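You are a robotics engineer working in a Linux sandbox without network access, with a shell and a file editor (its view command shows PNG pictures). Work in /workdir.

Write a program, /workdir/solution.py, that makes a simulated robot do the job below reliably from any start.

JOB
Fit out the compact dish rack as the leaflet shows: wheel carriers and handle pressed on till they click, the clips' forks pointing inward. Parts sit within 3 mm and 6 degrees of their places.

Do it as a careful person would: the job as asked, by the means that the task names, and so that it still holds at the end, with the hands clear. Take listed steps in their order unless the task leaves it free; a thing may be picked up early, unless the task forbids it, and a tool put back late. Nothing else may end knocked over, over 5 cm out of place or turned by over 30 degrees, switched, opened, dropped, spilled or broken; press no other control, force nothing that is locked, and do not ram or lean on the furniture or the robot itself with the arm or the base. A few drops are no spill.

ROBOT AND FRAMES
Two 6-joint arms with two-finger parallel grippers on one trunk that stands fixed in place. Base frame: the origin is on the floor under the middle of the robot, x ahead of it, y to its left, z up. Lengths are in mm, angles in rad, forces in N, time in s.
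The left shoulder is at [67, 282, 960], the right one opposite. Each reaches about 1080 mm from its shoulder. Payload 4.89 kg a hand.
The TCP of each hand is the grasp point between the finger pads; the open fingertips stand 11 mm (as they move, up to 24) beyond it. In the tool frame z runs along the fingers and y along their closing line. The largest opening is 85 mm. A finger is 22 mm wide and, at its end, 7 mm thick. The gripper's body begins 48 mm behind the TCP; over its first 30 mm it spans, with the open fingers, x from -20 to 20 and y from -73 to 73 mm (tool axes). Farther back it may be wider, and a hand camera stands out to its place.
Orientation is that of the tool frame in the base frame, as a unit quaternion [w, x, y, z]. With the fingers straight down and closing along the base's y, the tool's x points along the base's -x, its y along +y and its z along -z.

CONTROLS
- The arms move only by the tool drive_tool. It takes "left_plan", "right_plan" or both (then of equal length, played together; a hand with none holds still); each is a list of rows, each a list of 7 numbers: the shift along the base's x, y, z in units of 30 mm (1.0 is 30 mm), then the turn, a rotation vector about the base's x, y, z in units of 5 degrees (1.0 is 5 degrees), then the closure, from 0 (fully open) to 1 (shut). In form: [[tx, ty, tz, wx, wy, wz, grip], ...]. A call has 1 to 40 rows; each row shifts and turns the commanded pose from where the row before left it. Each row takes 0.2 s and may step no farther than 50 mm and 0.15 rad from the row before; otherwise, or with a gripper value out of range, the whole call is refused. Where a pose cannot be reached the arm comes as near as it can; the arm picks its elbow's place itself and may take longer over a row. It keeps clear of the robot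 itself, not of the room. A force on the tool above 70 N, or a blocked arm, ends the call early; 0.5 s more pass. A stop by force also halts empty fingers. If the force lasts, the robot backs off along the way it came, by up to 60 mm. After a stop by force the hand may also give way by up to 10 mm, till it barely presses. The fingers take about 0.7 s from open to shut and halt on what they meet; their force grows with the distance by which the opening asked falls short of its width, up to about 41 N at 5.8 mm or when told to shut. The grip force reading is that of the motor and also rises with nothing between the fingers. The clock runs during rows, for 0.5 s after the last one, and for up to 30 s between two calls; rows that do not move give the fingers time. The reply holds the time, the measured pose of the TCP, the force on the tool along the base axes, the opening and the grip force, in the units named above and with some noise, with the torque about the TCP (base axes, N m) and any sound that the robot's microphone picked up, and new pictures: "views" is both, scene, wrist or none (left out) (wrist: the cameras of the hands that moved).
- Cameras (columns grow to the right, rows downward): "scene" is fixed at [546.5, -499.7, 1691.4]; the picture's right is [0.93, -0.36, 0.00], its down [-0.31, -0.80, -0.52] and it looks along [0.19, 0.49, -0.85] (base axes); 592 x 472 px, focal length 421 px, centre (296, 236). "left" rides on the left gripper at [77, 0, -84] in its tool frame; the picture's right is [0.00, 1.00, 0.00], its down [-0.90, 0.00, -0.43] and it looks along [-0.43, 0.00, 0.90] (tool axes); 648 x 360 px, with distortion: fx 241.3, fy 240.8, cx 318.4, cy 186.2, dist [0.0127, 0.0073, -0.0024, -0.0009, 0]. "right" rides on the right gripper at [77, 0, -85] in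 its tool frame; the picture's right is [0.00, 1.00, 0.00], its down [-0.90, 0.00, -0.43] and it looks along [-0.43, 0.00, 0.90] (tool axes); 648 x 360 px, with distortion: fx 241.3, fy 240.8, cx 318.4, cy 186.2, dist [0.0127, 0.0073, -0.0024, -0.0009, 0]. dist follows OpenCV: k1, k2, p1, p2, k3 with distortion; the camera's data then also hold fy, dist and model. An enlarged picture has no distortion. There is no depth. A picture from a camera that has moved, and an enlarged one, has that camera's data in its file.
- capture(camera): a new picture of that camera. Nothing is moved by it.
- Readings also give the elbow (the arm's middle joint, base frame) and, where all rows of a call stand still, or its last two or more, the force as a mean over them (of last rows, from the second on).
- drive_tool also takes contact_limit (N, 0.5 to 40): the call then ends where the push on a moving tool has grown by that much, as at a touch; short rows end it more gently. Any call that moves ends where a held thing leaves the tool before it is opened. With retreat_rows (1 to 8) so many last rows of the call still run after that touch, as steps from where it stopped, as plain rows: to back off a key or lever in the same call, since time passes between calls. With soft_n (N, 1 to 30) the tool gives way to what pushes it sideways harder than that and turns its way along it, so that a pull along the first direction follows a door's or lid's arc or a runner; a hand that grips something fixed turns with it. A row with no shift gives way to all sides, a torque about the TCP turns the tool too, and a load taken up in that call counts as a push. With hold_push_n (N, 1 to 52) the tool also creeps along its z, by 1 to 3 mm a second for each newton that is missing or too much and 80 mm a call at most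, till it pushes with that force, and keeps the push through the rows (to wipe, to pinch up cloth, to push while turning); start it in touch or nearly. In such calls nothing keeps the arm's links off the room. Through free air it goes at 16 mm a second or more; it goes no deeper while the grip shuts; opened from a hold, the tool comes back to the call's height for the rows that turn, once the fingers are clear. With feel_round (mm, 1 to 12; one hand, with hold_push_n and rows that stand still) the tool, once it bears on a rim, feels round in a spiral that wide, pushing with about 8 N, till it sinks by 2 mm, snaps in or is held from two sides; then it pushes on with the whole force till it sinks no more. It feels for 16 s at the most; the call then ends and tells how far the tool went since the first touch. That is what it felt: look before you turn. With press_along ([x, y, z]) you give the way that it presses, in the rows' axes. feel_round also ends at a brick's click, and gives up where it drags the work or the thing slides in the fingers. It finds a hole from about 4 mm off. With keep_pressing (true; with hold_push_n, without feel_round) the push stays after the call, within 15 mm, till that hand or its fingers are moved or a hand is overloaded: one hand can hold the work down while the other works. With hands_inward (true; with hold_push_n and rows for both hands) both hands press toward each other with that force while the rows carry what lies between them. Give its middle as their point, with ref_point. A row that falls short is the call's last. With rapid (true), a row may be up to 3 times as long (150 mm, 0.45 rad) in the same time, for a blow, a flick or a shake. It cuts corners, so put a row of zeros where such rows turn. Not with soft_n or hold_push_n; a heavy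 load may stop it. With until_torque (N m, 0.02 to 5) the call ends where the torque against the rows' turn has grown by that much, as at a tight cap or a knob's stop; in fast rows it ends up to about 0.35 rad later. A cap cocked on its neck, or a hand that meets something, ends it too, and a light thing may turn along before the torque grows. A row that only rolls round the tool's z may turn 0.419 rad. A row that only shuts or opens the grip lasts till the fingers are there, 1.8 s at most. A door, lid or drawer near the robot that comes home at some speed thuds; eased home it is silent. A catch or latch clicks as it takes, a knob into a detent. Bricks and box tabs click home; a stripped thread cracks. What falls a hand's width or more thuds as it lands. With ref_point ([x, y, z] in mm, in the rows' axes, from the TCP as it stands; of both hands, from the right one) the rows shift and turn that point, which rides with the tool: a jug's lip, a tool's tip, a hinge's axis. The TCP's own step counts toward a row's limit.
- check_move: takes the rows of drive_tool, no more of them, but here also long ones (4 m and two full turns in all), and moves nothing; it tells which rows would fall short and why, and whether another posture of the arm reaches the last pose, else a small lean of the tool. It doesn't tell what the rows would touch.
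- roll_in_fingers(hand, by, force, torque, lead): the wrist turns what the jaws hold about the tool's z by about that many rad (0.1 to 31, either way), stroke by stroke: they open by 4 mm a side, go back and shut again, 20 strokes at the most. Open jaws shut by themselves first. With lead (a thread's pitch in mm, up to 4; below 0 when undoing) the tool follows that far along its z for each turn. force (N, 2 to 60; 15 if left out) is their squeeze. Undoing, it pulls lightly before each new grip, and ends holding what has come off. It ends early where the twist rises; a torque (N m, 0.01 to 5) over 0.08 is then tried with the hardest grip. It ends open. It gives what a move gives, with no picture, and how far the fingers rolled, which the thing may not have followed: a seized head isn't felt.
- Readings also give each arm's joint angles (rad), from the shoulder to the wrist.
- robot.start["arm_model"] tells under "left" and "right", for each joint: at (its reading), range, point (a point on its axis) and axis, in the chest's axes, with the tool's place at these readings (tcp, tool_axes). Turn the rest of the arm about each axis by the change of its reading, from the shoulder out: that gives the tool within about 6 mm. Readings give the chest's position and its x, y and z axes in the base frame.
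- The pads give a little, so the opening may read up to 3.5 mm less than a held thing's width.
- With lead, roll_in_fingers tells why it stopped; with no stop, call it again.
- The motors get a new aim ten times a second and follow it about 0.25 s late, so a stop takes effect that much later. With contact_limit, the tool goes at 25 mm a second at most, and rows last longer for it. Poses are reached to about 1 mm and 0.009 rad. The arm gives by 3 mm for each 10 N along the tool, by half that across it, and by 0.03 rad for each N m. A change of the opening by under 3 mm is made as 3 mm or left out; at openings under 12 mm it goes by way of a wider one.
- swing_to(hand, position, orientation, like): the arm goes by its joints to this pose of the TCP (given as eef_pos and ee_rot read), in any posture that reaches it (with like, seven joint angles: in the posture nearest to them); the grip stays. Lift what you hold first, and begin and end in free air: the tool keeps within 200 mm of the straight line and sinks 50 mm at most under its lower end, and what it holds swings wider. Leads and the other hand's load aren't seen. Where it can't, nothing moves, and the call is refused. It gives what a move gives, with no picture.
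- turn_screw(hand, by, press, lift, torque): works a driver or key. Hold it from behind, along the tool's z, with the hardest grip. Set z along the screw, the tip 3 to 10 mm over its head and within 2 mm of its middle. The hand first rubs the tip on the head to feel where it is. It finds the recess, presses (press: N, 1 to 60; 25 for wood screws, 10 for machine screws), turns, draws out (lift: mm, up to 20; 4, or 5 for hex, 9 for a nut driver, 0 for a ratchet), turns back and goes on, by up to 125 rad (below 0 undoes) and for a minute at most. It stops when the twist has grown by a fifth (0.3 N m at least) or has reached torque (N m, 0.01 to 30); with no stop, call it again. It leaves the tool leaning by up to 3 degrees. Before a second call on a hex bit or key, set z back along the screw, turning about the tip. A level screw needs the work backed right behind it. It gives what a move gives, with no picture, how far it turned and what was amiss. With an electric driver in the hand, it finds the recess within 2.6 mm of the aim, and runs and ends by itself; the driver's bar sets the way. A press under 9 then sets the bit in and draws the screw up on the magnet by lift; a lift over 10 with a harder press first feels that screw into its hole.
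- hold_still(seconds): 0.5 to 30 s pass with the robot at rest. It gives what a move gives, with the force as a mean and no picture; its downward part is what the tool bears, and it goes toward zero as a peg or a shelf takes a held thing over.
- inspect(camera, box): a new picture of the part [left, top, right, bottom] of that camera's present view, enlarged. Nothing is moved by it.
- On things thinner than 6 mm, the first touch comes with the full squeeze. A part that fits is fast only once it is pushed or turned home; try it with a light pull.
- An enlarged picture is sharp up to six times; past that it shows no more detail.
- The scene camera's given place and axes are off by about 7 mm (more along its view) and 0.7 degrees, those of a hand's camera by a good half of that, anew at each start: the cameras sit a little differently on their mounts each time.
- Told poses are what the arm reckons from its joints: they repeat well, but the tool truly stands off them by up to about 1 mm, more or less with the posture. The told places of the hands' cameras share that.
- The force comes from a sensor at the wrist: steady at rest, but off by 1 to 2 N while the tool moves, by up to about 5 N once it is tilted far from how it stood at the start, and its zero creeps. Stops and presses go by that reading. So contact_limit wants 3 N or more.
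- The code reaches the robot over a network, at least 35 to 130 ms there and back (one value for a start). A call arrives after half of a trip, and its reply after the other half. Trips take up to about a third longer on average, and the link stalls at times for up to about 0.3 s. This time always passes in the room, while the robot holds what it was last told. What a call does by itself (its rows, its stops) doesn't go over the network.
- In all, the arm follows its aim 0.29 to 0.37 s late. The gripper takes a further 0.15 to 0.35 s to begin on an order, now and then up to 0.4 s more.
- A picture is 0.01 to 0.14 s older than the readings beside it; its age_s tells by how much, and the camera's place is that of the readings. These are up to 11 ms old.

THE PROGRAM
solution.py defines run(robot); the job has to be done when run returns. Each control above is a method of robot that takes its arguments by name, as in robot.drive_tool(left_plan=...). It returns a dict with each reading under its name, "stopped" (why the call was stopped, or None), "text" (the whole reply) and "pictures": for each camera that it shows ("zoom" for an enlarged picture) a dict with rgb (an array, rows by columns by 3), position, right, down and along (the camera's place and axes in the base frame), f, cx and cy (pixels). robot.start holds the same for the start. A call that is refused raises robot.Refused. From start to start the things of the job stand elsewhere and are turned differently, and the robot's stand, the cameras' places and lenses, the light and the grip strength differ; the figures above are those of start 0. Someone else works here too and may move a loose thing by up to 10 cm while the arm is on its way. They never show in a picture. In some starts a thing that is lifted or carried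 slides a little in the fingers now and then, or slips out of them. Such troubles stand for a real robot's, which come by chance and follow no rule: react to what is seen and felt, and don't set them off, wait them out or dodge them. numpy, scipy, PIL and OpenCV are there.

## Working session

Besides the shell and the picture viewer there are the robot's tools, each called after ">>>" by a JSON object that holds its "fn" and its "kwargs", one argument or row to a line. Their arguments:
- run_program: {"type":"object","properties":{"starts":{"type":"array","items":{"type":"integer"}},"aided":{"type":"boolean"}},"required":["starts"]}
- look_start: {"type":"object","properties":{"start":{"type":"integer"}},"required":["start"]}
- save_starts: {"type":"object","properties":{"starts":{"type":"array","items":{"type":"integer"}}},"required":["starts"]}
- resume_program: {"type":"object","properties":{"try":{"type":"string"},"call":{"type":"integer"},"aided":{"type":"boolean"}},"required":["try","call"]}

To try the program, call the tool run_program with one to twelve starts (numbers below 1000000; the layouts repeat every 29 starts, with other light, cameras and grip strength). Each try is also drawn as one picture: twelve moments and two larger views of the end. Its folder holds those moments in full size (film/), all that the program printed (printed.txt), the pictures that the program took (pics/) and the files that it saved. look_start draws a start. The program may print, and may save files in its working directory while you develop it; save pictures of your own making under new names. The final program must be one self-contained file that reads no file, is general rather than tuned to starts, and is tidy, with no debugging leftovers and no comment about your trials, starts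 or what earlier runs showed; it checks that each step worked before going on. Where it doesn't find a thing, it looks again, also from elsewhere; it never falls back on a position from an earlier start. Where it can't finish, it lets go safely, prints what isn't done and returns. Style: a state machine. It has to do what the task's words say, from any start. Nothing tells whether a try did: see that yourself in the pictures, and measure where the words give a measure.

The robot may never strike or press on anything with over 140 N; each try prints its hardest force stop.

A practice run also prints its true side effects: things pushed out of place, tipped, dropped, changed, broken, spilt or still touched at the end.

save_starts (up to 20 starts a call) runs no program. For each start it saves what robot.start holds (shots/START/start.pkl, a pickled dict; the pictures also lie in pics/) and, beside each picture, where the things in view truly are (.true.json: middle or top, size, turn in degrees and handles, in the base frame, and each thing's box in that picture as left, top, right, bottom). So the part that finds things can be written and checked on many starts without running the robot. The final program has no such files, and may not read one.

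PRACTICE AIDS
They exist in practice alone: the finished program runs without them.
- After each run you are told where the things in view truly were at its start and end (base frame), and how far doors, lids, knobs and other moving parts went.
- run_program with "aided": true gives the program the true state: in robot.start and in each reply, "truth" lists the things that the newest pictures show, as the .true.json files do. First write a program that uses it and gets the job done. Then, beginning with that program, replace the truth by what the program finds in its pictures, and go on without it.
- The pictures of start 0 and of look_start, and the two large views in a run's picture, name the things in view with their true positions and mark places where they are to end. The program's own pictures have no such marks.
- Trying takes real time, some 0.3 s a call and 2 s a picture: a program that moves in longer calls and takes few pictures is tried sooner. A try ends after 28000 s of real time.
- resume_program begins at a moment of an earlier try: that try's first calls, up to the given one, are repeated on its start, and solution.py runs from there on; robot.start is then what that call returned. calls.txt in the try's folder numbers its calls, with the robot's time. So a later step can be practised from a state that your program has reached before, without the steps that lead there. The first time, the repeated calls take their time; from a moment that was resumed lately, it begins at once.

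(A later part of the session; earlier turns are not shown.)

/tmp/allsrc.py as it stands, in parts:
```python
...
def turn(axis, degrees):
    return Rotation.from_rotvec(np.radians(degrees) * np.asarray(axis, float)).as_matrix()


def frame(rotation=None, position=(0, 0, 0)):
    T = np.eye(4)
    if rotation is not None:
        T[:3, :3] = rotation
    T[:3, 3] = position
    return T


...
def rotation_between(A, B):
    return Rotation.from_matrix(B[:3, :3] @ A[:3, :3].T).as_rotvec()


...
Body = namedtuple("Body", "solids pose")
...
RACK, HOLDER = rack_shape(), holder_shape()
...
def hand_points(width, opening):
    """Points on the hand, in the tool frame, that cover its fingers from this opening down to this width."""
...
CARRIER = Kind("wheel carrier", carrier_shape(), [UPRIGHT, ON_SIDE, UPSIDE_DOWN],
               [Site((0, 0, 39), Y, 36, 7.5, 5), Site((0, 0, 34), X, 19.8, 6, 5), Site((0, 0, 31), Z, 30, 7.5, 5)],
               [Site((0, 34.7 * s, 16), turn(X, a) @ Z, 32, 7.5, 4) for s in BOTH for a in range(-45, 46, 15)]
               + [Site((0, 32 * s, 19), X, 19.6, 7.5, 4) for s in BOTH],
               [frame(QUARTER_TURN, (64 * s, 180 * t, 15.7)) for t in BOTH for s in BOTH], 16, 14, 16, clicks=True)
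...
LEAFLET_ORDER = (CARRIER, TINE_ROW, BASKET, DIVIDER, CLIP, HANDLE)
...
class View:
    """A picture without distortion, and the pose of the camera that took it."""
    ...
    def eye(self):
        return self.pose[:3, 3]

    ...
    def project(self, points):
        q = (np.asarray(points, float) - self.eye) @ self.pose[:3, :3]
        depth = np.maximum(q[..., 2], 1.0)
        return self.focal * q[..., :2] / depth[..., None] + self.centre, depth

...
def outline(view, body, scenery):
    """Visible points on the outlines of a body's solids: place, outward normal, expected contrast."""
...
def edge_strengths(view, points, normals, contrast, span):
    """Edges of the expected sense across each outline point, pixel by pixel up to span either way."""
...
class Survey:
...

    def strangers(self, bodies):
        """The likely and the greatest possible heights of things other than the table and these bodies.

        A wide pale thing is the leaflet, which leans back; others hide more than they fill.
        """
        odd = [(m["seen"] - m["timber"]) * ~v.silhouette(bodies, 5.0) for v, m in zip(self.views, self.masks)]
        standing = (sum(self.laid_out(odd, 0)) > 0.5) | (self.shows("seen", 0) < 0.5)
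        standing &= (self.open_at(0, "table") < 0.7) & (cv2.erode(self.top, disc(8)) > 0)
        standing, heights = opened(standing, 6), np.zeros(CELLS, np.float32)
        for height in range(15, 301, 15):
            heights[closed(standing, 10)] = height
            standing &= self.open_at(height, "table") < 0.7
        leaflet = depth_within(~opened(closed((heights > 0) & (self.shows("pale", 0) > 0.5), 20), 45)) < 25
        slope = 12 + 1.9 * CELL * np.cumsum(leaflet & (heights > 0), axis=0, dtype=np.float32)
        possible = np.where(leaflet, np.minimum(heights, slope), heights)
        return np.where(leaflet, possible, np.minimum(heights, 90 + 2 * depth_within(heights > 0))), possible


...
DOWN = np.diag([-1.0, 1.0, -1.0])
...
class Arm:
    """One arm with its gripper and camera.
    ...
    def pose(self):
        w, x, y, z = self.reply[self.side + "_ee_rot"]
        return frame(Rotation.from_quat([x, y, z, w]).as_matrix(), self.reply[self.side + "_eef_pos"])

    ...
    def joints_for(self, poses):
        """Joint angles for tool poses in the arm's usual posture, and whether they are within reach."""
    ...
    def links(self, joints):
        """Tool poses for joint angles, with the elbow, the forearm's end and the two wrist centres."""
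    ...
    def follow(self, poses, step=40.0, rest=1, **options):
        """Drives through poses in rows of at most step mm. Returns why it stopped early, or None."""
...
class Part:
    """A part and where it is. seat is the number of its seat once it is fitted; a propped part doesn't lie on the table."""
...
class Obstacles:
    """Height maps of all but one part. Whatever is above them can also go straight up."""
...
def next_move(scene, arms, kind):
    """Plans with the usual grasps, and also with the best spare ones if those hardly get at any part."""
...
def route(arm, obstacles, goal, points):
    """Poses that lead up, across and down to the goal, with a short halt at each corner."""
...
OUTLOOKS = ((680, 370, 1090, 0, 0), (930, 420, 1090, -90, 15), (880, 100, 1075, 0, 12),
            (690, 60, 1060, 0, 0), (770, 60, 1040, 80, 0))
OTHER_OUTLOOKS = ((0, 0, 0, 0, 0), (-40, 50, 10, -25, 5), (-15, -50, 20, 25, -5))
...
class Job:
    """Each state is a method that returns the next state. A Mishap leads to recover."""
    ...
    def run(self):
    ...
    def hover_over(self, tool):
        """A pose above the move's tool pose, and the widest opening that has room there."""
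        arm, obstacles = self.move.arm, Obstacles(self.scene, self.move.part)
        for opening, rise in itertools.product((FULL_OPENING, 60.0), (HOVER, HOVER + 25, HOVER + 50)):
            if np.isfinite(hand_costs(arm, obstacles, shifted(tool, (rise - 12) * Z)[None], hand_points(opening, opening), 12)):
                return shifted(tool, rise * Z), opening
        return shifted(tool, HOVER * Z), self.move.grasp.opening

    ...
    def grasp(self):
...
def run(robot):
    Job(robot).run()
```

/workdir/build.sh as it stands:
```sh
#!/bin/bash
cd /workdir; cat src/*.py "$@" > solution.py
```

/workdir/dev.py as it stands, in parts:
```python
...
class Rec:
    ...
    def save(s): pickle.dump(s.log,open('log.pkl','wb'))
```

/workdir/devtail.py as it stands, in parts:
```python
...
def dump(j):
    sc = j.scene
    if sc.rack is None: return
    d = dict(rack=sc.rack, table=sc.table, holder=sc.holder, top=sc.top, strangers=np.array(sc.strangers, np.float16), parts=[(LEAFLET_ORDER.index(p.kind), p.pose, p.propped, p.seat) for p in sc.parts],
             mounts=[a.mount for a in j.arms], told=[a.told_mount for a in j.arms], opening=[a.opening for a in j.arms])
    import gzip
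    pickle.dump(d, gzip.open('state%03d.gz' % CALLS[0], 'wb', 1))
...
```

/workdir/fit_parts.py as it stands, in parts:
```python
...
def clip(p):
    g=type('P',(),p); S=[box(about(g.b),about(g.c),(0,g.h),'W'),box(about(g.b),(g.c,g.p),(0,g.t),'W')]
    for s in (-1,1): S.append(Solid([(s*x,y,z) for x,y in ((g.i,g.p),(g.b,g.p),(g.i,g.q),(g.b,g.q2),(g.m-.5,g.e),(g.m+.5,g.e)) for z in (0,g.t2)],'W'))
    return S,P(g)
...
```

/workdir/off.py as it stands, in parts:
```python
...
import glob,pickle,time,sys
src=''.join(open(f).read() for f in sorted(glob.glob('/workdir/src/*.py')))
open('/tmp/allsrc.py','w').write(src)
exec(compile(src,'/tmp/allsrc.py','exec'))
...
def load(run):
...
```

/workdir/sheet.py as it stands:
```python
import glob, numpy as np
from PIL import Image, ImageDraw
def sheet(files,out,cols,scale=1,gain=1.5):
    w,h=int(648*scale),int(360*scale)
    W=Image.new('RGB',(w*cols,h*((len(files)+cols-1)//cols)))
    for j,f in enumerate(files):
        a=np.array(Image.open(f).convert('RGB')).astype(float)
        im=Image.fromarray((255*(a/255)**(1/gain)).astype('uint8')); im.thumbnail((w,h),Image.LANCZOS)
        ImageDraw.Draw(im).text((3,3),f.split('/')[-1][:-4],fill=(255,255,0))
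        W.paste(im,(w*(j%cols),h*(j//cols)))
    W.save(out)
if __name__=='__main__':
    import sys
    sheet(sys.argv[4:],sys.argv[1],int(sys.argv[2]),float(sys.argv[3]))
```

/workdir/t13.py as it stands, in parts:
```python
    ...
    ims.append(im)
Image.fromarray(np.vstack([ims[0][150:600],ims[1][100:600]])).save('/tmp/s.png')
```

```bash
cd /workdir; grep -v "==" runs/014_start5/log.txt | grep -v fitted | awk '/MOVE basket/{p=1} p' | head -90 | cut -c1-150
```

```text
[340] MOVE basket right r0(878,-324) > S0 w3 tilt 0/0 cost 0.3
[343]     look#47 basket shift [-4.1  -0.69 -0.61] rot [ 0.02  0.04 -0.02] support 0.70 n 323
[343] MOVE basket right r0(874,-325) > S0 w3 tilt 0/0 cost 0.3
[345]     look#48 basket shift [ 0.39 -0.04 -0.33] rot [0.02 0.02 0.06] support 0.72 n 321
[350]     down off [0.4  0.27 0.61] 0.4deg F [0.2 0.4 0.7] w 14.7  
[351]     shut off [0.4  0.27 0.61] 0.4deg F [-0.1  0.3  1. ] w 2.8  
[354]     look#49 basket shift [-0.42  0.28 -0.45] rot [-0.03  0.2  -0.38] support 0.77 n 125
[355]     look#50 rack shift [ 0.09 -0.5  -1.21] rot [ 0.01  0.05 -0.08] support 0.71 n 1108
[358]     above off [-0.64  0.36 -0.11] 0.5deg F [-0.3 -0.5 -0.3] w 2.8  
[359]     in off [-0.54 -0.74 14.49] 0.4deg F [ 0.4 -0.6  0.5] w 2.8 stopped in row 1 (right hand): the force on the tool changed by as much as was as
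[360]     felt off [-5.44  2.76  9.19] 4.1deg F [ 2.1 -4.4  8.2] w 3.2  
[363]     look#51 basket shift [0.16 0.05 0.07] rot [-0.11 -0.25 -0.11] support 0.76 n 128
[364]     look#52 rack shift [-0.02  0.68 -1.45] rot [-0.04  0.05 -0.45] support 0.72 n 1112
[367]     above off [-0.06 -0.85 -0.19] 0.2deg F [ 0.1 -0.4 -0.2] w 2.8  
[368]     in off [-0.06 -0.55 12.91] 0.4deg F [ 0.  -0.3  0.1] w 2.8 stopped in row 1 (right hand): the force on the tool changed by as much as was as
[369]     felt off [-4.46  0.65  8.71] 3.7deg F [ 0.7 -0.9  7.7] w 3.2  
[372]     look#53 basket shift [ 0.43 -0.25  0.69] rot [-0.17 -0.37  0.04] support 0.77 n 124
[373]     look#54 rack shift [ 0.34  0.71 -1.51] rot [ 0.01  0.06 -0.31] support 0.71 n 1109
[374]     above off [-0.27 -0.49  0.05] 0.2deg F [-0.5 -0.2  0.5] w 2.8  
[375]     in off [ 0.33  0.41 14.15] 0.3deg F [ 0.4 -0.7 -0.6] w 2.8 stopped in row 1 (right hand): the force on the tool changed by as much as was as
[376]     felt off [-4.27 -2.89  9.15] 3.9deg F [ 2.4 -0.8  8.5] w 2.8  
[376] TROUBLE the basket doesn't go home
[380]     look#55 basket shift [-0.2   0.72 -2.21] rot [ 0.46 -0.14 -0.13] support 0.74 n 148
[383]     set off [ 0.16 -0.04 -3.41] 0.0deg F [ 0.1 -0.5 -0.4] w 2.8 stopped in row 2 (right hand): the force on the tool changed by as much as was a
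[385] MOVE basket right r0(874,-325) > S0 w3 tilt 0/0 cost 0.3
[388]     look#56 basket shift [ 4.8   0.56 -0.4 ] rot [ 0.01 -0.01  0.04] support 0.77 n 367
[388] MOVE basket right r0(879,-324) > S0 w3 tilt 0/0 cost 0.3
[390]     look#57 basket shift [-0.4  -0.14 -0.31] rot [0. 0. 0.] support 0.79 n 371
[392]     down off [ 0.62 -0.23  0.13] 0.2deg F [ 0.  -1.   0.4] w 14.7  
[393]     shut off [ 0.62 -0.23  0.13] 0.2deg F [-1.3 -0.6  1.7] w 2.8  
[396]     look#58 basket shift [ 0.38 -0.39  1.65] rot [-0.15 -0.2   0.  ] support 0.74 n 133
[397]     look#59 rack shift [ 0.43 -0.95 -2.11] rot [ 0.16  0.17 -0.28] support 0.69 n 1276
[398]     above off [-0.13  0.22 -0.38] 0.2deg F [-0.2 -0.4 -0.6] w 2.8  
[399]     in off [-0.03  0.22  2.62] 0.3deg F [ 0.  -0.3  0.8] w 2.8 stopped in row 2 (right hand): the force on the tool changed by as much as was as
[400]     pressed off [0.17 0.42 2.52] 0.5deg F [-2.1 -1.2  8.1] w 2.8  
[403]     look#60 basket shift [-0.44 -0.4   1.26] rot [-1.27  0.72 -0.21] support 0.86 n 225
[403] MOVE divider right r0(933,-137) > S0 w6 tilt 15/15 cost 0.9
[406]     look#61 divider shift [0.17 0.08 0.  ] rot [ 0.91 -0.09 -0.46] support 0.93 n 42
[409]     down off [-0.11 -0.11  0.28] 0.1deg F [ 0.7 -0.5  0.4] w 17.7  
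[410]     shut off [-0.11 -0.21  0.18] 0.1deg F [ 0.6 -0.2  0.6] w 6.0  
[413]     look#62 divider shift [-0.13 -1.67 -0.6 ] rot [-1.1   0.37  0.26] support 0.90 n 46
[414]     look#63 basket shift [ 0.44  1.7  -0.3 ] rot [ 0.23  0.07 -0.39] support 0.63 n 359
[417]     above off [-0.37 -0.18 -0.52] 0.2deg F [-0.1  0.5  0.4] w 6.0  
[418]     in off [-0.57  0.02 71.08] 0.2deg F [0.2 1.  1.8] w 6.0 stopped in row 1 (right hand): the force on the tool changed by as much as was asked
[419]     felt off [ 0.43 -5.58 69.48] 1.5deg F [1.  0.4 7.8] w 6.0  
[422]     look#64 divider shift [-0.12  0.15  0.09] rot [0.08 0.17 0.02] support 0.91 n 47
[423]     look#65 basket shift [-0.87 -0.15 -0.19] rot [ 0.07  0.05 -0.48] support 0.49 n 354
[426]     above off [ 0.1   0.13 -0.68] 0.5deg F [0.4 0.7 0.6] w 6.0  
[427]     in off [-0.2   0.33 70.12] 0.5deg F [-0.1  1.   2.2] w 6.0 stopped in row 1 (right hand): the force on the tool changed by as much as was as
[428]     felt off [ 0.7  -5.97 67.92] 1.5deg F [1.2 0.3 9.5] w 6.0  
[431]     look#66 divider shift [0.29 0.39 0.07] rot [ 0.35 -0.2  -0.05] support 0.89 n 47
[432]     look#67 basket shift [-0.9   0.17 -0.09] rot [ 0.06  0.07 -0.55] support 0.50 n 352
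[435]     above off [0.04 0.66 0.12] 0.1deg F [-0.1  0.9  0.9] w 6.0  
[436]     in off [ 0.04  0.36 69.12] 0.1deg F [-0.6 -0.1  1.7] w 6.0 stopped in row 1 (right hand): the force on the tool changed by as much as was as
[437]     felt off [ 1.14 -5.14 67.12] 1.3deg F [1.  0.3 7.2] w 6.0  
[437] TROUBLE the divider doesn't go home
[441]     look#68 divider shift [ 0.45 -0.06 -0.21] rot [-0.02 -0.35 -0.46] support 0.84 n 55
[444]     set off [-0.14  0.13 17.5 ] 0.3deg F [ 0.9 -1.1  0.7] w 6.0 stopped in row 1 (right hand): the force on the tool changed by as much as was a
[444] TROUBLE something is in the way of setting down the divider
[471] stock {'divider': 1} [('divi', 0, 932.0, -176.0, 0.85), ('clip', 0, 636.0, -158.0, 0.72), ('divi', 0, 928.0, -214.0, 0.69), ('hand', 1, 656.0, 3
[471] MOVE divider right r0(931,-176) > S1 w6 tilt 15/15 cost 0.9
[473]     look#69 divider shift [-0.21 -1.46 -0.03] rot [ 1.03 -0.18 -0.64] support 0.91 n 42
[477]     down off [-0.02  0.18  0.06] 0.3deg F [ 1.  -0.6  1. ] w 18.4  
[478]     shut off [-0.02  0.18  0.06] 0.2deg F [ 1.1 -0.8  0.7] w 6.0  
[481]     look#70 divider shift [-0.22 -0.2  -0.05] rot [-0.11  0.27  0.23] support 0.96 n 52
[482]     look#71 basket shift [ 0.78 -0.12 -0.13] rot [ 0.03  0.1  -0.43] support 0.53 n 381
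[483]     above off [-0.07  0.1  -0.13] 0.1deg F [0.3 0.6 0.5] w 6.0  
[484]     in off [ 0.23 -0.1   1.07] 0.1deg F [-0.7  1.1  2. ] w 6.0 stopped in row 3 (right hand): the force on the tool changed by as much as was as
[487]     look#72 divider shift [-0.53 -0.54 -0.45] rot [ 0.23 -0.15  0.18] support 0.97 n 37
[487] MOVE divider right r0(928,-214) > S2 w6 tilt 15/15 cost 0.9
[490]     look#73 divider shift [-0.17 -2.07 -0.  ] rot [-0.37  0.08 -0.03] support 0.91 n 44
[495]     down off [-0.59 -0.12 -0.11] 0.5deg F [ 0.1 -0.5  0.3] w 18.4  
[496]     shut off [-0.59 -0.22 -0.11] 0.4deg F [ 0.  -1.3  0.6] w 6.0  
[499]     look#74 divider shift [0.   0.26 0.09] rot [0.32 0.2  0.62] support 0.95 n 41
[500]     look#75 basket shift [0.31 0.22 0.82] rot [-0.05  0.08 -0.5 ] support 0.59 n 342
[502]     above off [ 0.42  0.11 -0.25] 0.3deg F [0.3 0.5 1.2] w 6.0  
[503]     in off [ 0.12  0.11 -0.15] 0.3deg F [-0.6  0.4  1.4] w 6.0 stopped in row 3 (right hand): the force on the tool changed by as much as was as
[506]     look#76 divider shift [-0.22 -0.91 -0.88] rot [ 0.39  0.19 -0.08] support 1.00 n 35
[529] stock {'divider': 1} [('clip', 0, 636.0, -157.0, 0.79), ('hand', 1, 629.0, 362.0, 0.55), ('clip', 0, 733.0, -330.0, 0.53)]
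[535] TROUBLE the left hand didn't get where it should: None
[541] TROUBLE the left hand didn't get where it should: None
[547] TROUBLE the left hand didn't get where it should: None
[553] TROUBLE the left hand didn't get where it should: None
[559] TROUBLE the left hand didn't get where it should: None
[565] TROUBLE the left hand didn't get where it should: None
[571] TROUBLE the left hand didn't get where it should: None
[577] TROUBLE the left hand didn't get where it should: None
[583] TROUBLE the left hand didn't get where it should: None
[589] TROUBLE the left hand didn't get where it should: None
[595] TROUBLE the left hand didn't get where it should: None
```

```bash
cd /workdir; cat > st.py <<'E'
"""load dev states"""
import gzip,pickle,sys,time,glob,numpy as np
src=''.join(open(f).read() for f in sorted(glob.glob('/workdir/src/*.py')))
open('/tmp/allsrc.py','w').write(src)
log=show=log_move=log_arm=lambda *a:None
exec(compile(src,'/tmp/allsrc.py','exec'))
from PIL import Image
np.set_printoptions(precision=2,suppress=True,linewidth=200,legacy='1.25')
class FakeRobot:
    def __init__(s,n): s.start=pickle.load(open(f'/workdir/shots/{n}/start.pkl','rb'))
def state(run,call):
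    n=int(run.split('start')[1]); d=pickle.load(gzip.open(f'/workdir/runs/{run}/state{call:03d}.gz'))
    j=Job(FakeRobot(n%29 if n>19 else n)); sc=j.scene
    sc.rack,sc.table,sc.holder,sc.top,sc.strangers=d['rack'],d['table'],d['holder'],d['top'],d['strangers'].astype(np.float32)
    for k,p,pr,seat in d['parts']:
        sc.parts.append(Part(LEAFLET_ORDER[k],p,pr)); sc.parts[-1].seat=seat
    for a,m in zip(j.arms,d['mounts']): a.mount=m
    return j
def setpose(a,T):
    q=Rotation.from_matrix(T[:3,:3]).as_quat(); a.reply={**a.reply,a.side+'_ee_rot':np.roll(q,1),a.side+'_eef_pos':T[:3,3]}; a.aim=T
SOL={k.name:k.solids for k in LEAFLET_ORDER}; SOL['rack']=RACK; SOL['holder']=HOLDER
def look(run,n):
    pic,tool,mount,width,name,pose0,pose,sc=pickle.load(open(f'/workdir/runs/{run}/look{n:03d}.pkl','rb'))
    v=View(pic,np.eye(4),mount,width); v.tool=tool
    return v,SOL[name],pose0,pose,[Body(SOL[n],p) for n,p in sc]
def survey(run,call):
    V=[]
    for pic,tool,mount,width in pickle.load(open(f'/workdir/runs/{run}/survey{call:03d}.pkl','rb')):
        v=View(pic,np.eye(4),mount,width); v.tool=tool; V.append(v)
    return V
def draw(view,bodies,scenery=(),scale=1,gain=1.5,edges=None):
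    im=(255*(np.clip(view.rgb-5,0,255)/255)**(1/gain)).astype(np.uint8)
    im=cv2.resize(im,None,fx=scale,fy=scale,interpolation=cv2.INTER_CUBIC)
    for b in bodies:
        p,n,c=outline(view,b,[view.fingers]+[s for s in scenery if s is not b])
        if not len(p): continue
        px=view.project(p)[0]
        col=np.tile((255,0,0),(len(p),1))
        if edges:
            _,pl,st=edge_strengths(view,p,n,c,8); sc=view.focal/view.project(p)[1]
            ok=((np.abs(pl)<1.3*(.7+.25*sc)[:,None])&(st>.15)).any(1); col[ok]=(0,255,0)
        for q,k in zip((px+.5)*scale-.5,col): cv2.circle(im,tuple(np.round(q).astype(int)),0 if scale<2 else 1,tuple(int(v) for v in k),-1)
    return im
def tile(ims,cols,out='/tmp/s.png'):
    h=max(i.shape[0] for i in ims); w=max(i.shape[1] for i in ims)
    W=np.zeros((h*((len(ims)+cols-1)//cols),w*cols,3),np.uint8)
    for j,i in enumerate(ims):
        if i.ndim==2: i=np.dstack([i]*3)
        W[h*(j//cols):h*(j//cols)+i.shape[0],w*(j%cols):w*(j%cols)+i.shape[1]]=i
    Image.fromarray(W).save(out)
E
cat > t15.py <<'E'
from st import *
j=state('014_start2',233); m=next_move(j.scene,j.arms,CARRIER); j.move=m
hover,op=j.hover_over(m.part.pose@m.grasp.tool); print(hover,op,m.arm.joints_for([hover]))
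setpose(m.arm,m.arm.parked)
R=route(m.arm,Obstacles(j.scene),hover,hand_points(op,op)); J,ok=m.arm.joints_for(R); print(len(R),ok.all()); print(J[::6])
a=j.arms[0]; print(a.robot.start['arm_model']['left']['range'])
for k in range(3):
  for x,y,z,yaw,tilt in np.add(OUTLOOKS, OTHER_OUTLOOKS[k]):
    T=frame(turn(Y, -tilt) @ turn(Z, yaw) @ DOWN, (x, 20 + y, z)); print(k,a.joints_for([T]))
E
OMP_NUM_THREADS=1 python3 t15.py; ls runs/014_start2 | grep trouble | head -3; ls runs/014_start5 | grep trouble | head -5;  python3 sheet.py /tmp/s.png 2 1 runs/014_start2/trouble210.jpg runs/014_start5/trouble536.jpg
```

```text
[[   0.43    0.5     0.75  642.08]
 [   0.25   -0.87    0.43 -247.  ]
 [   0.87    0.     -0.5   823.67]
 [   0.      0.      0.      1.  ]] 85.0 (array([[-0.94,  1.26,  0.74,  0.18,  1.04, -1.78]]), array([ True]))
46 True
[[ 0.71 -0.28  1.97  0.    0.   -0.27]
 [ 0.47 -0.07  1.79  0.03  0.15 -0.49]
 [ 0.24  0.15  1.62  0.05  0.3  -0.7 ]
 [ 0.    0.36  1.44  0.08  0.44 -0.92]
 [-0.23  0.57  1.27  0.11  0.59 -1.14]
 [-0.47  0.79  1.09  0.13  0.74 -1.35]
 [-0.7   1.    0.92  0.16  0.89 -1.57]
 [-0.94  1.21  0.74  0.18  1.04 -1.78]]
[[-2.96706, 2.96706], [-1.65806, 1.95477], [0.0, 0.0], [0.03491, 2.86234], [-1.15192, 4.76475], [-2.96706, 2.96706], [-3.05433, 3.05433]]
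0 (array([[ 0.17,  0.28,  1.39,  0.  ,  0.  , -0.17]]), array([ True]))
0 (array([[ 0.19,  0.82,  0.63,  0.26, -0.05, -1.76]]), array([ True]))
0 (array([[-0.21,  0.89,  0.52,  0.21,  0.04,  0.2 ]]), array([ True]))
0 (array([[-0.31,  0.52,  1.12,  0.  ,  0.  ,  0.31]]), array([ True]))
0 (array([[-0.28,  0.73,  0.83,  0.  ,  0.  ,  1.67]]), array([ True]))
1 (array([[ 0.28,  0.13,  1.57,  0.08, -0.02, -0.71]]), array([ True]))
1 (array([[ 0.27,  0.63,  0.96,  0.34, -0.09, -2.26]]), array([ True]))
1 (array([[-0.16,  0.64,  0.97,  0.29,  0.05, -0.28]]), array([ True]))
1 (array([[-0.26,  0.33,  1.4 ,  0.08,  0.02, -0.18]]), array([ True]))
1 (array([[-0.23,  0.51,  1.18,  0.08,  0.02,  1.19]]), array([ True]))
2 (array([[ 0.09,  0.3 ,  1.29, -0.09,  0.01,  0.35]]), array([ True]))
2 (array([[ 0.13,  0.87,  0.46,  0.17, -0.02, -1.26]]), array([ True]))
2 (array([[-0.27,  1.11,  0.  ,  0.12,  0.03,  0.7 ]]), array([False]))
2 (array([[-0.37,  0.61,  0.91, -0.08, -0.03,  0.8 ]]), array([ True]))
2 (array([[-0.33,  0.85,  0.55, -0.08, -0.03,  2.17]]), array([ True]))
trouble210.jpg
trouble237.jpg
trouble263.jpg
trouble377.jpg
trouble438.jpg
trouble445.jpg
trouble536.jpg
trouble542.jpg
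```

View /tmp/s.png

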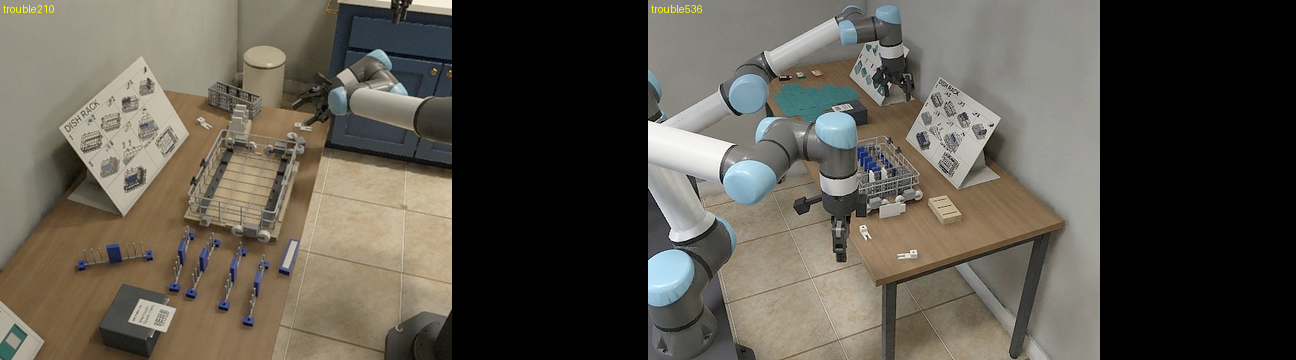

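```bash
cd /workdir; cat > e3.py <<'E'


import pickle
def run(robot):
    arms=[Arm(robot,s) for s in ('left','right')]
    for a in arms:
        J=a.joints_for([a.pose,a.parked])[0]; a.follow(a.links(np.linspace(J[0],J[1],20))[0])
    rng=np.random.default_rng(int(abs(robot.start['left_eef_pos'][0]*10))); out=[]
    T0=np.array([[0.43,0.5,0.75,642.08],[0.25,-0.87,0.43,-247.],[0.87,0.,-0.5,823.67],[0,0,0,1]]); T0[:3,:3]=Rotation.from_matrix(T0[:3,:3]).as_matrix()
    while len(out)<700:
        a=arms[len(out)%2]
        R=turn(Z,rng.uniform(0,360))@turn(Y,rng.choice([30,45,45,60,60,60,15]))@turn(Z,rng.choice([0,180,0,180,90,270]))@DOWN
        T=frame(R,(rng.uniform(590,1000),rng.uniform(-500,560),rng.uniform(755,950))) if out else T0
        J,ok=a.joints_for([a.pose,T])
        if not ok[1]: continue
        P=a.links(np.linspace(J[0],J[1],13))[0]
        rows=[[*((q-p)[:3,3]/30),*(np.degrees(rotation_between(p,q))/5),0] for p,q in zip(P,P[1:])]
        try: r=robot.check_move(**{a.side+'_plan':[[float(v) for v in r] for r in rows]})
        except robot.Refused as e: r={'text':'REFUSED '+str(e)}
        out.append((a.side,T,J[1],{k:v for k,v in r.items() if k!='pictures'}))
    pickle.dump(out,open('checks.pkl','wb'))
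E
./build.sh e3.py
```

```text
(no output)
```

>>> {"fn": "run_program", "kwargs": {
  "starts": [2]
}}

```text
start 2: the program ran to its end; ended at 76 s after 702 calls; force stops 0; side effects: none; picture: runs/015_start2/film.png
truly, at the start (base frame, mm): tine row middle [656.0, 382.0, 772.0], turned 1.0 degrees; tine row middle [721.0, 359.0, 772.0], turned 1.0 degrees; tine row middle [801.0, 348.0, 772.0], turned -2.0 degrees; tine row middle [860.0, 344.0, 772.0], turned 7.0 degrees; tine row middle [1022.0, 392.0, 772.0], turned 118.0 degrees; narrow cutlery basket middle [927.0, -372.0, 777.0], turned -107.0 degrees; basket divider middle [867.0, -188.0, 791.0], turned 6.0 degrees; basket divider middle [871.0, -228.0, 791.0], turned 6.0 degrees; basket divider middle [874.0, -265.0, 791.0], turned 6.0 degrees; stem glass clip middle [666.0, -324.0, 749.0], turned -84.0 degrees; stem glass clip middle [997.0, -246.0, 749.0], turned -118.0 degrees; wheel carrier middle [627.0, -222.0, 750.0], turned 35.0 degrees; wheel carrier middle [744.0, -245.0, 763.0], turned -4.0 degrees; wheel carrier middle [759.0, -374.0, 750.0], turned -59.0 degrees; wheel carrier middle [964.0, 19.0, 750.0], turned 29.0 degrees; rack handle middle [601.0, 254.0, 749.0], turned 86.0 degrees
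truly, at the end (base frame, mm): tine row middle [656.0, 382.0, 772.0], turned 1.0 degrees; tine row middle [721.0, 359.0, 772.0], turned 1.0 degrees; tine row middle [801.0, 348.0, 772.0], turned -2.0 degrees; tine row middle [860.0, 344.0, 772.0], turned 7.0 degrees; tine row middle [1022.0, 392.0, 772.0], turned 118.0 degrees; narrow cutlery basket middle [927.0, -372.0, 777.0], turned -107.0 degrees; basket divider middle [867.0, -188.0, 791.0], turned 6.0 degrees; basket divider middle [871.0, -228.0, 791.0], turned 6.0 degrees; basket divider middle [874.0, -265.0, 791.0], turned 6.0 degrees; stem glass clip middle [666.0, -324.0, 749.0], turned -84.0 degrees; stem glass clip middle [997.0, -246.0, 749.0], turned -118.0 degrees; wheel carrier middle [627.0, -222.0, 750.0], turned 35.0 degrees; wheel carrier middle [744.0, -245.0, 763.0], turned -4.0 degrees; wheel carrier middle [759.0, -374.0, 750.0], turned -59.0 degrees; wheel carrier middle [964.0, 19.0, 750.0], turned 29.0 degrees; rack handle middle [601.0, 254.0, 749.0], turned 86.0 degrees
```

```bash
cd /workdir; python3 - <<'E'
import pickle,collections,re,numpy as np
np.set_printoptions(precision=2,suppress=True,linewidth=200)
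O=pickle.load(open('runs/015_start2/checks.pkl','rb'))
print(O[0][3])
C=collections.Counter(re.sub(r'[\d.]+','N',o[3]['text'])[:200] for o in O)
for k,v in C.most_common(12): print(v,k)
E
```

```text
{'stopped': None, 'text': "left hand would fall short: row 12 (row 12: the arm would meet the robot's body; short by 42.0 mm and 0.087 rad; no clear posture reaches the last pose from here; it does with the tool turned by [-0.105, -0.07, -0.227] rad about the base axes)", 'left hand would fall short': "row 12 (row 12: the arm would meet the robot's body; short by 42.0 mm and 0.087 rad; no clear posture reaches the last pose from here; it does with the tool turned by [-0.105, -0.07, -0.227] rad about the base axes)"}
687 every row is in reach
7 left hand would fall short: row N (row N: the arm would meet the robot's body; short by N mm and N rad; no clear posture reaches the last pose from here; it does with the tool turned by [-N, -N, -N] r
3 right hand would fall short: row N (row N: the arm would meet the robot's body; short by N mm and N rad; no clear posture reaches the last pose from here; it does with the tool turned by [-N, N, -N] r
1 left hand would fall short: row N (row N: the arm would meet the robot's body; short by N mm and N rad; no clear posture reaches the last pose from here; it does with the tool turned by [N, N, N] rad 
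1 right hand would fall short: row N (row N: the arm would meet the robot's body; short by N mm and N rad; no clear posture reaches the last pose from here; it does with the tool turned by [N, N, N] rad
1 right hand would fall short: row N (row N: the arm would meet the robot's body; short by N mm and N rad; no clear posture reaches the last pose from here; it does with the tool turned by [N, -N, N] ra
```

```bash
cd /workdir; cat > t16.py <<'E'
from st import *
import re
O=pickle.load(open('runs/015_start2/checks.pkl','rb'))
j=Job(FakeRobot(2)); A={a.side:a for a in j.arms}
rows=[]
for s,T,J,r in O:
    a=A[s]; bad='short' in r['text']; bend=a.links(J)[1][0]; m=-a.inward
    rows.append((bad,*(J*(m,1,1,1,m,m)),bend[0],bend[1]*m,bend[2], float(re.search(r'short by ([\d.]+)',r['text']).group(1)) if bad else 0))
R=np.array(rows); print(R[R[:,0]>0]); G=R[R[:,0]==0]; print(G[np.argsort(G[:,1])[:16]])
E
python3 t16.py
```

```text
[[   1.     -0.94    1.26    0.74    0.19    1.04   -1.79  299.54   93.85 1089.91   42.  ]
 [   1.     -0.95    1.33    0.59    0.26    1.03   -1.87  299.52   84.26 1062.67   52.  ]
 [   1.     -0.      1.      1.15    0.25    1.03    1.28  417.64  419.2  1189.85   33.  ]
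 [   1.     -0.72    0.86    1.66    0.33    1.01    1.18  301.24  207.   1237.86   25.  ]
 [   1.     -0.12    1.12    0.99    0.32    1.02    1.2   438.84  373.32 1147.15   34.  ]
 [   1.     -0.58    1.04    1.11    0.15    1.04    1.4   366.    218.96 1175.96   47.  ]
 [   1.     -0.54    0.85    1.47    0.2     1.03   -1.81  334.42  254.22 1239.13   30.  ]
 [   1.     -0.34    0.53    2.02    0.13    1.04    1.42  263.7   347.24 1326.02   21.  ]
 [   1.     -0.86    0.96    1.04    0.31    1.02    1.21  287.99  156.45 1203.59   55.  ]
 [   1.     -0.54    0.97    1.6     0.36    1.01    1.15  361.28  240.27 1200.2    13.  ]
 [   1.     -0.49    0.89    1.22    0.19    1.04   -1.79  351.83  263.63 1226.75   27.  ]
 [   1.     -0.      0.57    2.02    0.25    1.03    1.28  291.14  420.08 1316.82   14.  ]
 [   1.     -0.32    1.21    0.78    0.44    0.99    1.06  438.13  295.1  1108.73    7.  ]]
[[   0.     -0.98    1.43    0.64    0.69    0.87    2.32  292.98   69.31 1019.09    0.  ]
 [   0.     -0.97    1.28    0.81    0.95    0.54    0.35  288.91   82.97 1081.      0.  ]
 [   0.     -0.93    1.1     0.81    0.63    0.51    0.59  286.9   117.42 1154.24    0.  ]
 [   0.     -0.92    1.08    0.68   -0.04    0.78   -1.51  286.58  120.82 1159.81    0.  ]
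 [   0.     -0.92    0.96    1.14    0.62    0.52    2.19  271.61  144.11 1204.7     0.  ]
 [   0.     -0.91    0.91    1.12    0.67    0.45   -2.64  266.86  155.94 1221.26    0.  ]
 [   0.     -0.9     1.26    0.79    0.7     0.86   -2.41  312.56  103.17 1088.83    0.  ]
 [   0.     -0.89    1.3     0.8     0.71    0.37    0.4   317.13  100.44 1071.93    0.  ]
 [   0.     -0.89    1.29    0.55    0.61    0.92    0.85  318.49  103.05 1076.14    0.  ]
 [   0.     -0.89    1.15    0.71    0.13    0.51   -0.26  305.42  119.39 1133.35    0.  ]
 [   0.     -0.87    1.58    0.24    1.05   -0.03   -0.02  334.73   95.78  955.71    0.  ]
 [   0.     -0.87    1.37    0.48    1.04   -0.15   -0.09  329.52  102.46 1045.35    0.  ]
 [   0.     -0.85    1.11    0.7     0.2     0.17   -0.86  312.53  135.09 1149.27    0.  ]
 [   0.     -0.83    1.11    0.98   -0.19    0.77    0.26  316.31  137.67 1148.06    0.  ]
 [   0.     -0.82    1.36    0.33    0.09    0.78   -1.71  343.47  115.61 1047.34    0.  ]
 [   0.     -0.8     1.11    0.72   -0.04    0.52    1.65  323.98  146.98 1150.89    0.  ]]
```

```bash
cd /workdir; cat >> t16.py <<'E'
G=R[R[:,5]>0.88]; G=G[np.argsort(G[:,6])]; print(G[:,[0,3,4,5,6]]); print('neg',R[R[:,5]<-0.9][:,[0,5,6]].T)
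E
python3 t16.py | tail -n +30
```

```text
[[ 0.    0.48 -0.51  0.96 -2.55]
 [ 0.    1.83  0.67  0.88 -2.37]
 [ 0.    1.49 -0.66  0.89 -2.36]
 [ 0.    0.86  0.62  0.91 -2.3 ]
 [ 0.    1.85  0.56  0.94 -2.23]
 [ 0.    2.05  0.51  0.96 -2.17]
 [ 0.    1.6   0.46  0.98 -2.11]
 [ 1.    0.59  0.26  1.03 -1.87]
 [ 1.    1.47  0.2   1.03 -1.81]
 [ 1.    0.74  0.19  1.04 -1.79]
 [ 1.    1.22  0.19  1.04 -1.79]
 [ 0.    0.68  0.03  1.05 -1.6 ]
 [ 0.    1.09 -0.12  1.04 -1.43]
 [ 0.    0.26 -0.13  1.04 -1.42]
 [ 0.    0.8  -0.16  1.04 -1.39]
 [ 0.    1.55 -0.2   1.04 -1.34]
 [ 0.    1.84 -0.23  1.03 -1.31]
 [ 0.    1.28 -0.48  0.97 -1.01]
 [ 0.    0.8  -0.48  0.97 -1.01]
 [ 0.    1.38  0.29  1.02 -0.34]
 [ 0.    1.25  0.25  1.03 -0.29]
 [ 0.    0.99  0.15  1.04 -0.18]
 [ 0.    1.19  0.1   1.04 -0.12]
 [ 0.    0.29 -0.22  1.03  0.26]
 [ 0.    1.82 -0.23  1.03  0.27]
 [ 0.    1.4  -0.49  0.97  0.58]
 [ 0.    0.39 -0.62  0.91  0.73]
 [ 0.    0.55  0.61  0.92  0.85]
 [ 1.    0.78  0.44  0.99  1.06]
 [ 1.    1.6   0.36  1.01  1.15]
 [ 1.    1.66  0.33  1.01  1.18]
 [ 1.    0.99  0.32  1.02  1.2 ]
 [ 1.    1.04  0.31  1.02  1.21]
 [ 1.    1.15  0.25  1.03  1.28]
 [ 1.    2.02  0.25  1.03  1.28]
 [ 1.    1.11  0.15  1.04  1.4 ]
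 [ 1.    2.02  0.13  1.04  1.42]
 [ 0.    1.21 -0.02  1.05  1.6 ]
 [ 0.    1.66 -0.03  1.05  1.61]
 [ 0.    0.84 -0.36  1.01  1.99]
 [ 0.    1.49 -0.4   1.    2.03]
 [ 0.    1.8  -0.4   1.    2.04]
 [ 0.    0.96 -0.49  0.97  2.14]
 [ 0.    1.23 -0.55  0.94  2.22]
 [ 0.    0.4  -0.57  0.93  2.25]
 [ 0.    1.35 -0.58  0.93  2.26]
 [ 0.    1.38  0.41  0.99  2.66]
 [ 0.    0.65  0.4   1.    2.67]
 [ 0.    1.37  0.27  1.03  2.83]]
neg [[ 0.    0.    0.    0.    0.    0.    0.    0.    0.    0.    0.    0.    0.    0.    0.    0.    0.    0.    0.    0.    0.    0.    0.    0.    0.    0.    0.    0.    0.    0.    0.    0.
   0.    0.    0.    0.    0.    0.    0.    0.    0.    0.    0.    0.    0.    0.    0.    0.    0.    0.    0.    0.    0.    0.    0.    0.    0.    0.    0.    0.    0.    0.    0.    0.
   0.  ]
 [-1.   -1.01 -1.04 -1.05 -1.03 -1.   -1.04 -1.04 -0.95 -1.03 -1.04 -1.01 -0.98 -1.04 -1.04 -1.   -0.93 -0.92 -1.   -1.04 -1.01 -0.99 -0.94 -1.04 -1.01 -0.99 -1.02 -0.92 -1.02 -1.   -1.01 -1.04
  -1.04 -1.02 -1.03 -1.05 -0.98 -1.05 -0.91 -1.04 -1.05 -1.03 -0.97 -1.03 -1.01 -1.03 -1.02 -1.05 -1.   -1.   -0.95 -1.   -0.96 -0.97 -0.93 -0.93 -1.03 -0.92 -1.   -0.99 -0.99 -0.98 -0.98 -0.98
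  -1.  ]
 [-1.13  1.18 -1.41  1.55  1.86 -2.04 -1.8  -1.43  2.2   1.85 -0.2   1.18 -2.1   0.21  1.4  -1.13  2.26  0.7  -2.03 -0.2   1.19 -0.51 -0.9  -1.76  1.96 -1.07  0.38 -0.7  -1.91 -0.47  2.74  1.79
   0.2   1.23  2.84  0.    2.59 -0.05 -2.41  0.16  1.56 -1.3   2.58  1.29  2.76 -1.86 -1.22  1.66 -1.12 -2.69  2.19 -2.02  2.55 -2.58 -2.26 -0.68  1.87  2.44  2.69  2.06  2.05  2.11  2.6  -2.1
   1.12]]
```

```bash
cd /workdir; cat > t17.py <<'E'
from st import *
run=sys.argv[1]; ims=[]
for n in map(int,sys.argv[3:]):
    v,so,p0,p,sc=look(run,n); im=draw(v,[Body(so,p)],sc,scale=float(sys.argv[2]),edges=True); cv2.putText(im,str(n),(5,15),0,.5,(255,255,0)); ims.append(im)
tile(ims,2 if float(sys.argv[2])<1.5 else 1)
E
python3 t17.py 014_start5 2 48 49
```

```text
(no output)
```

View /tmp/s.png

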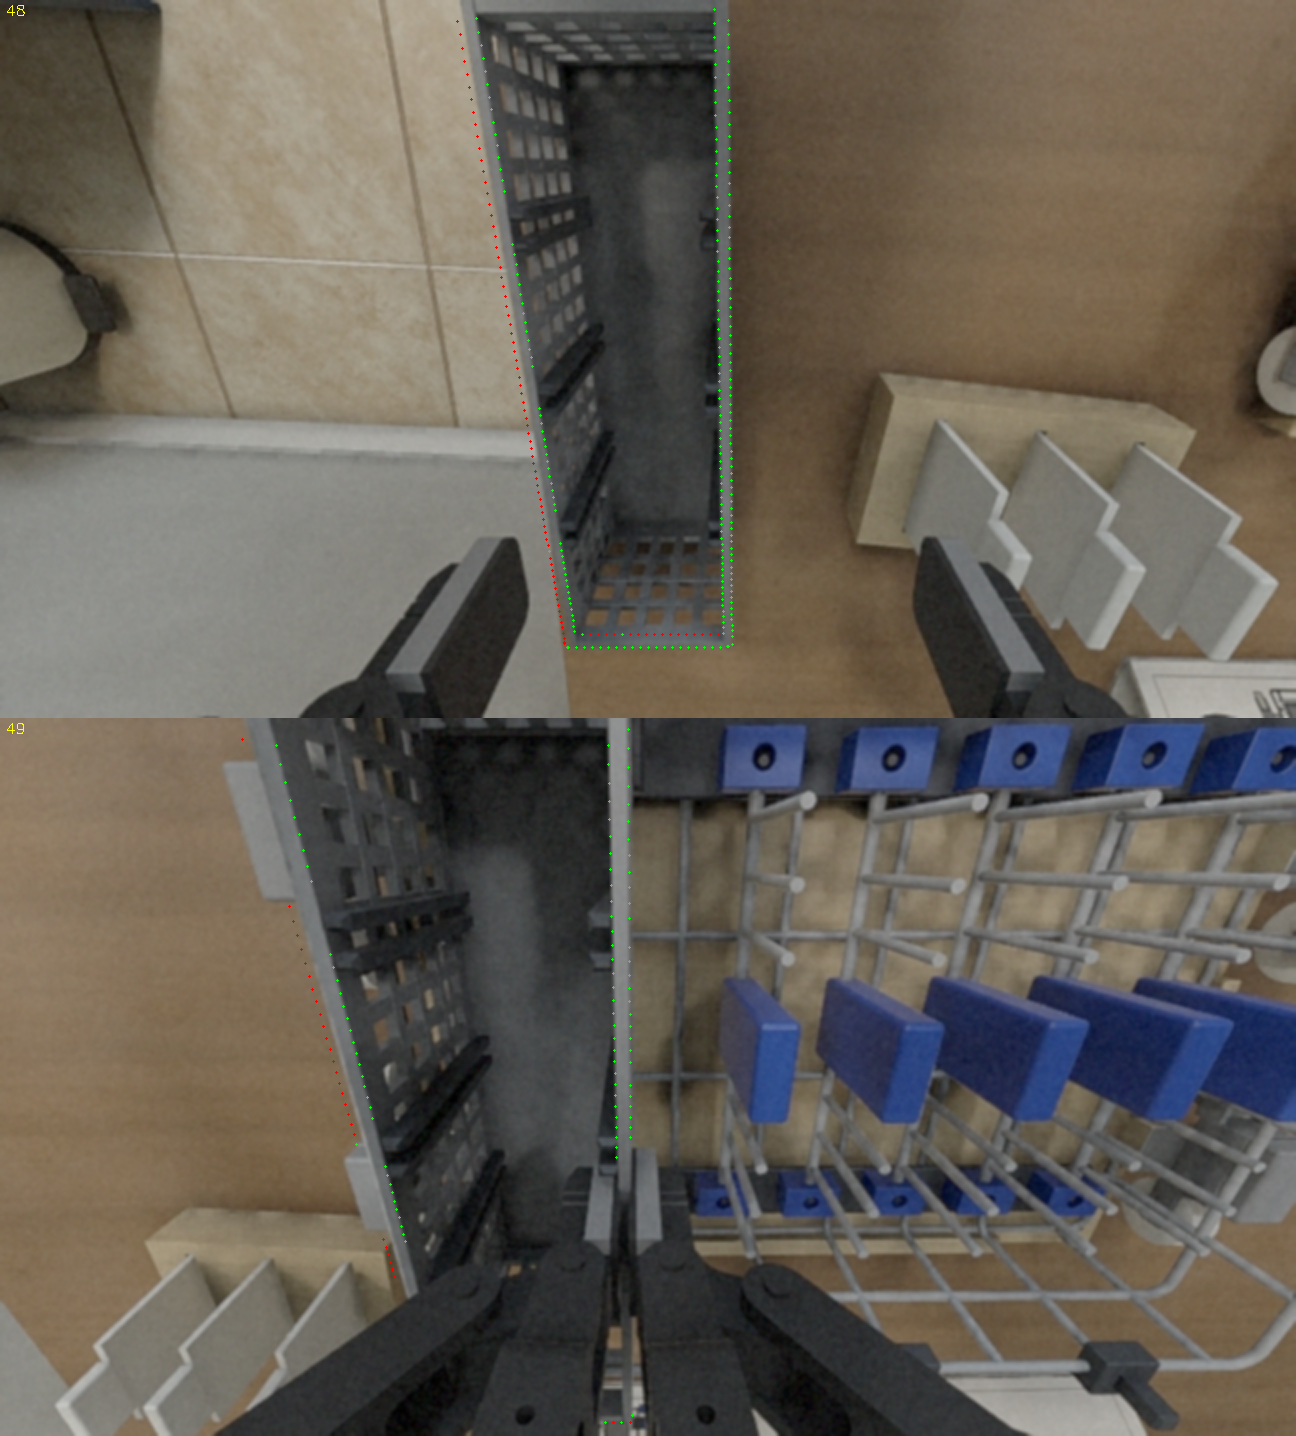

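```bash
cd /workdir; python3 t17.py 014_start5 2 62 65
```

```text
(no output)
```

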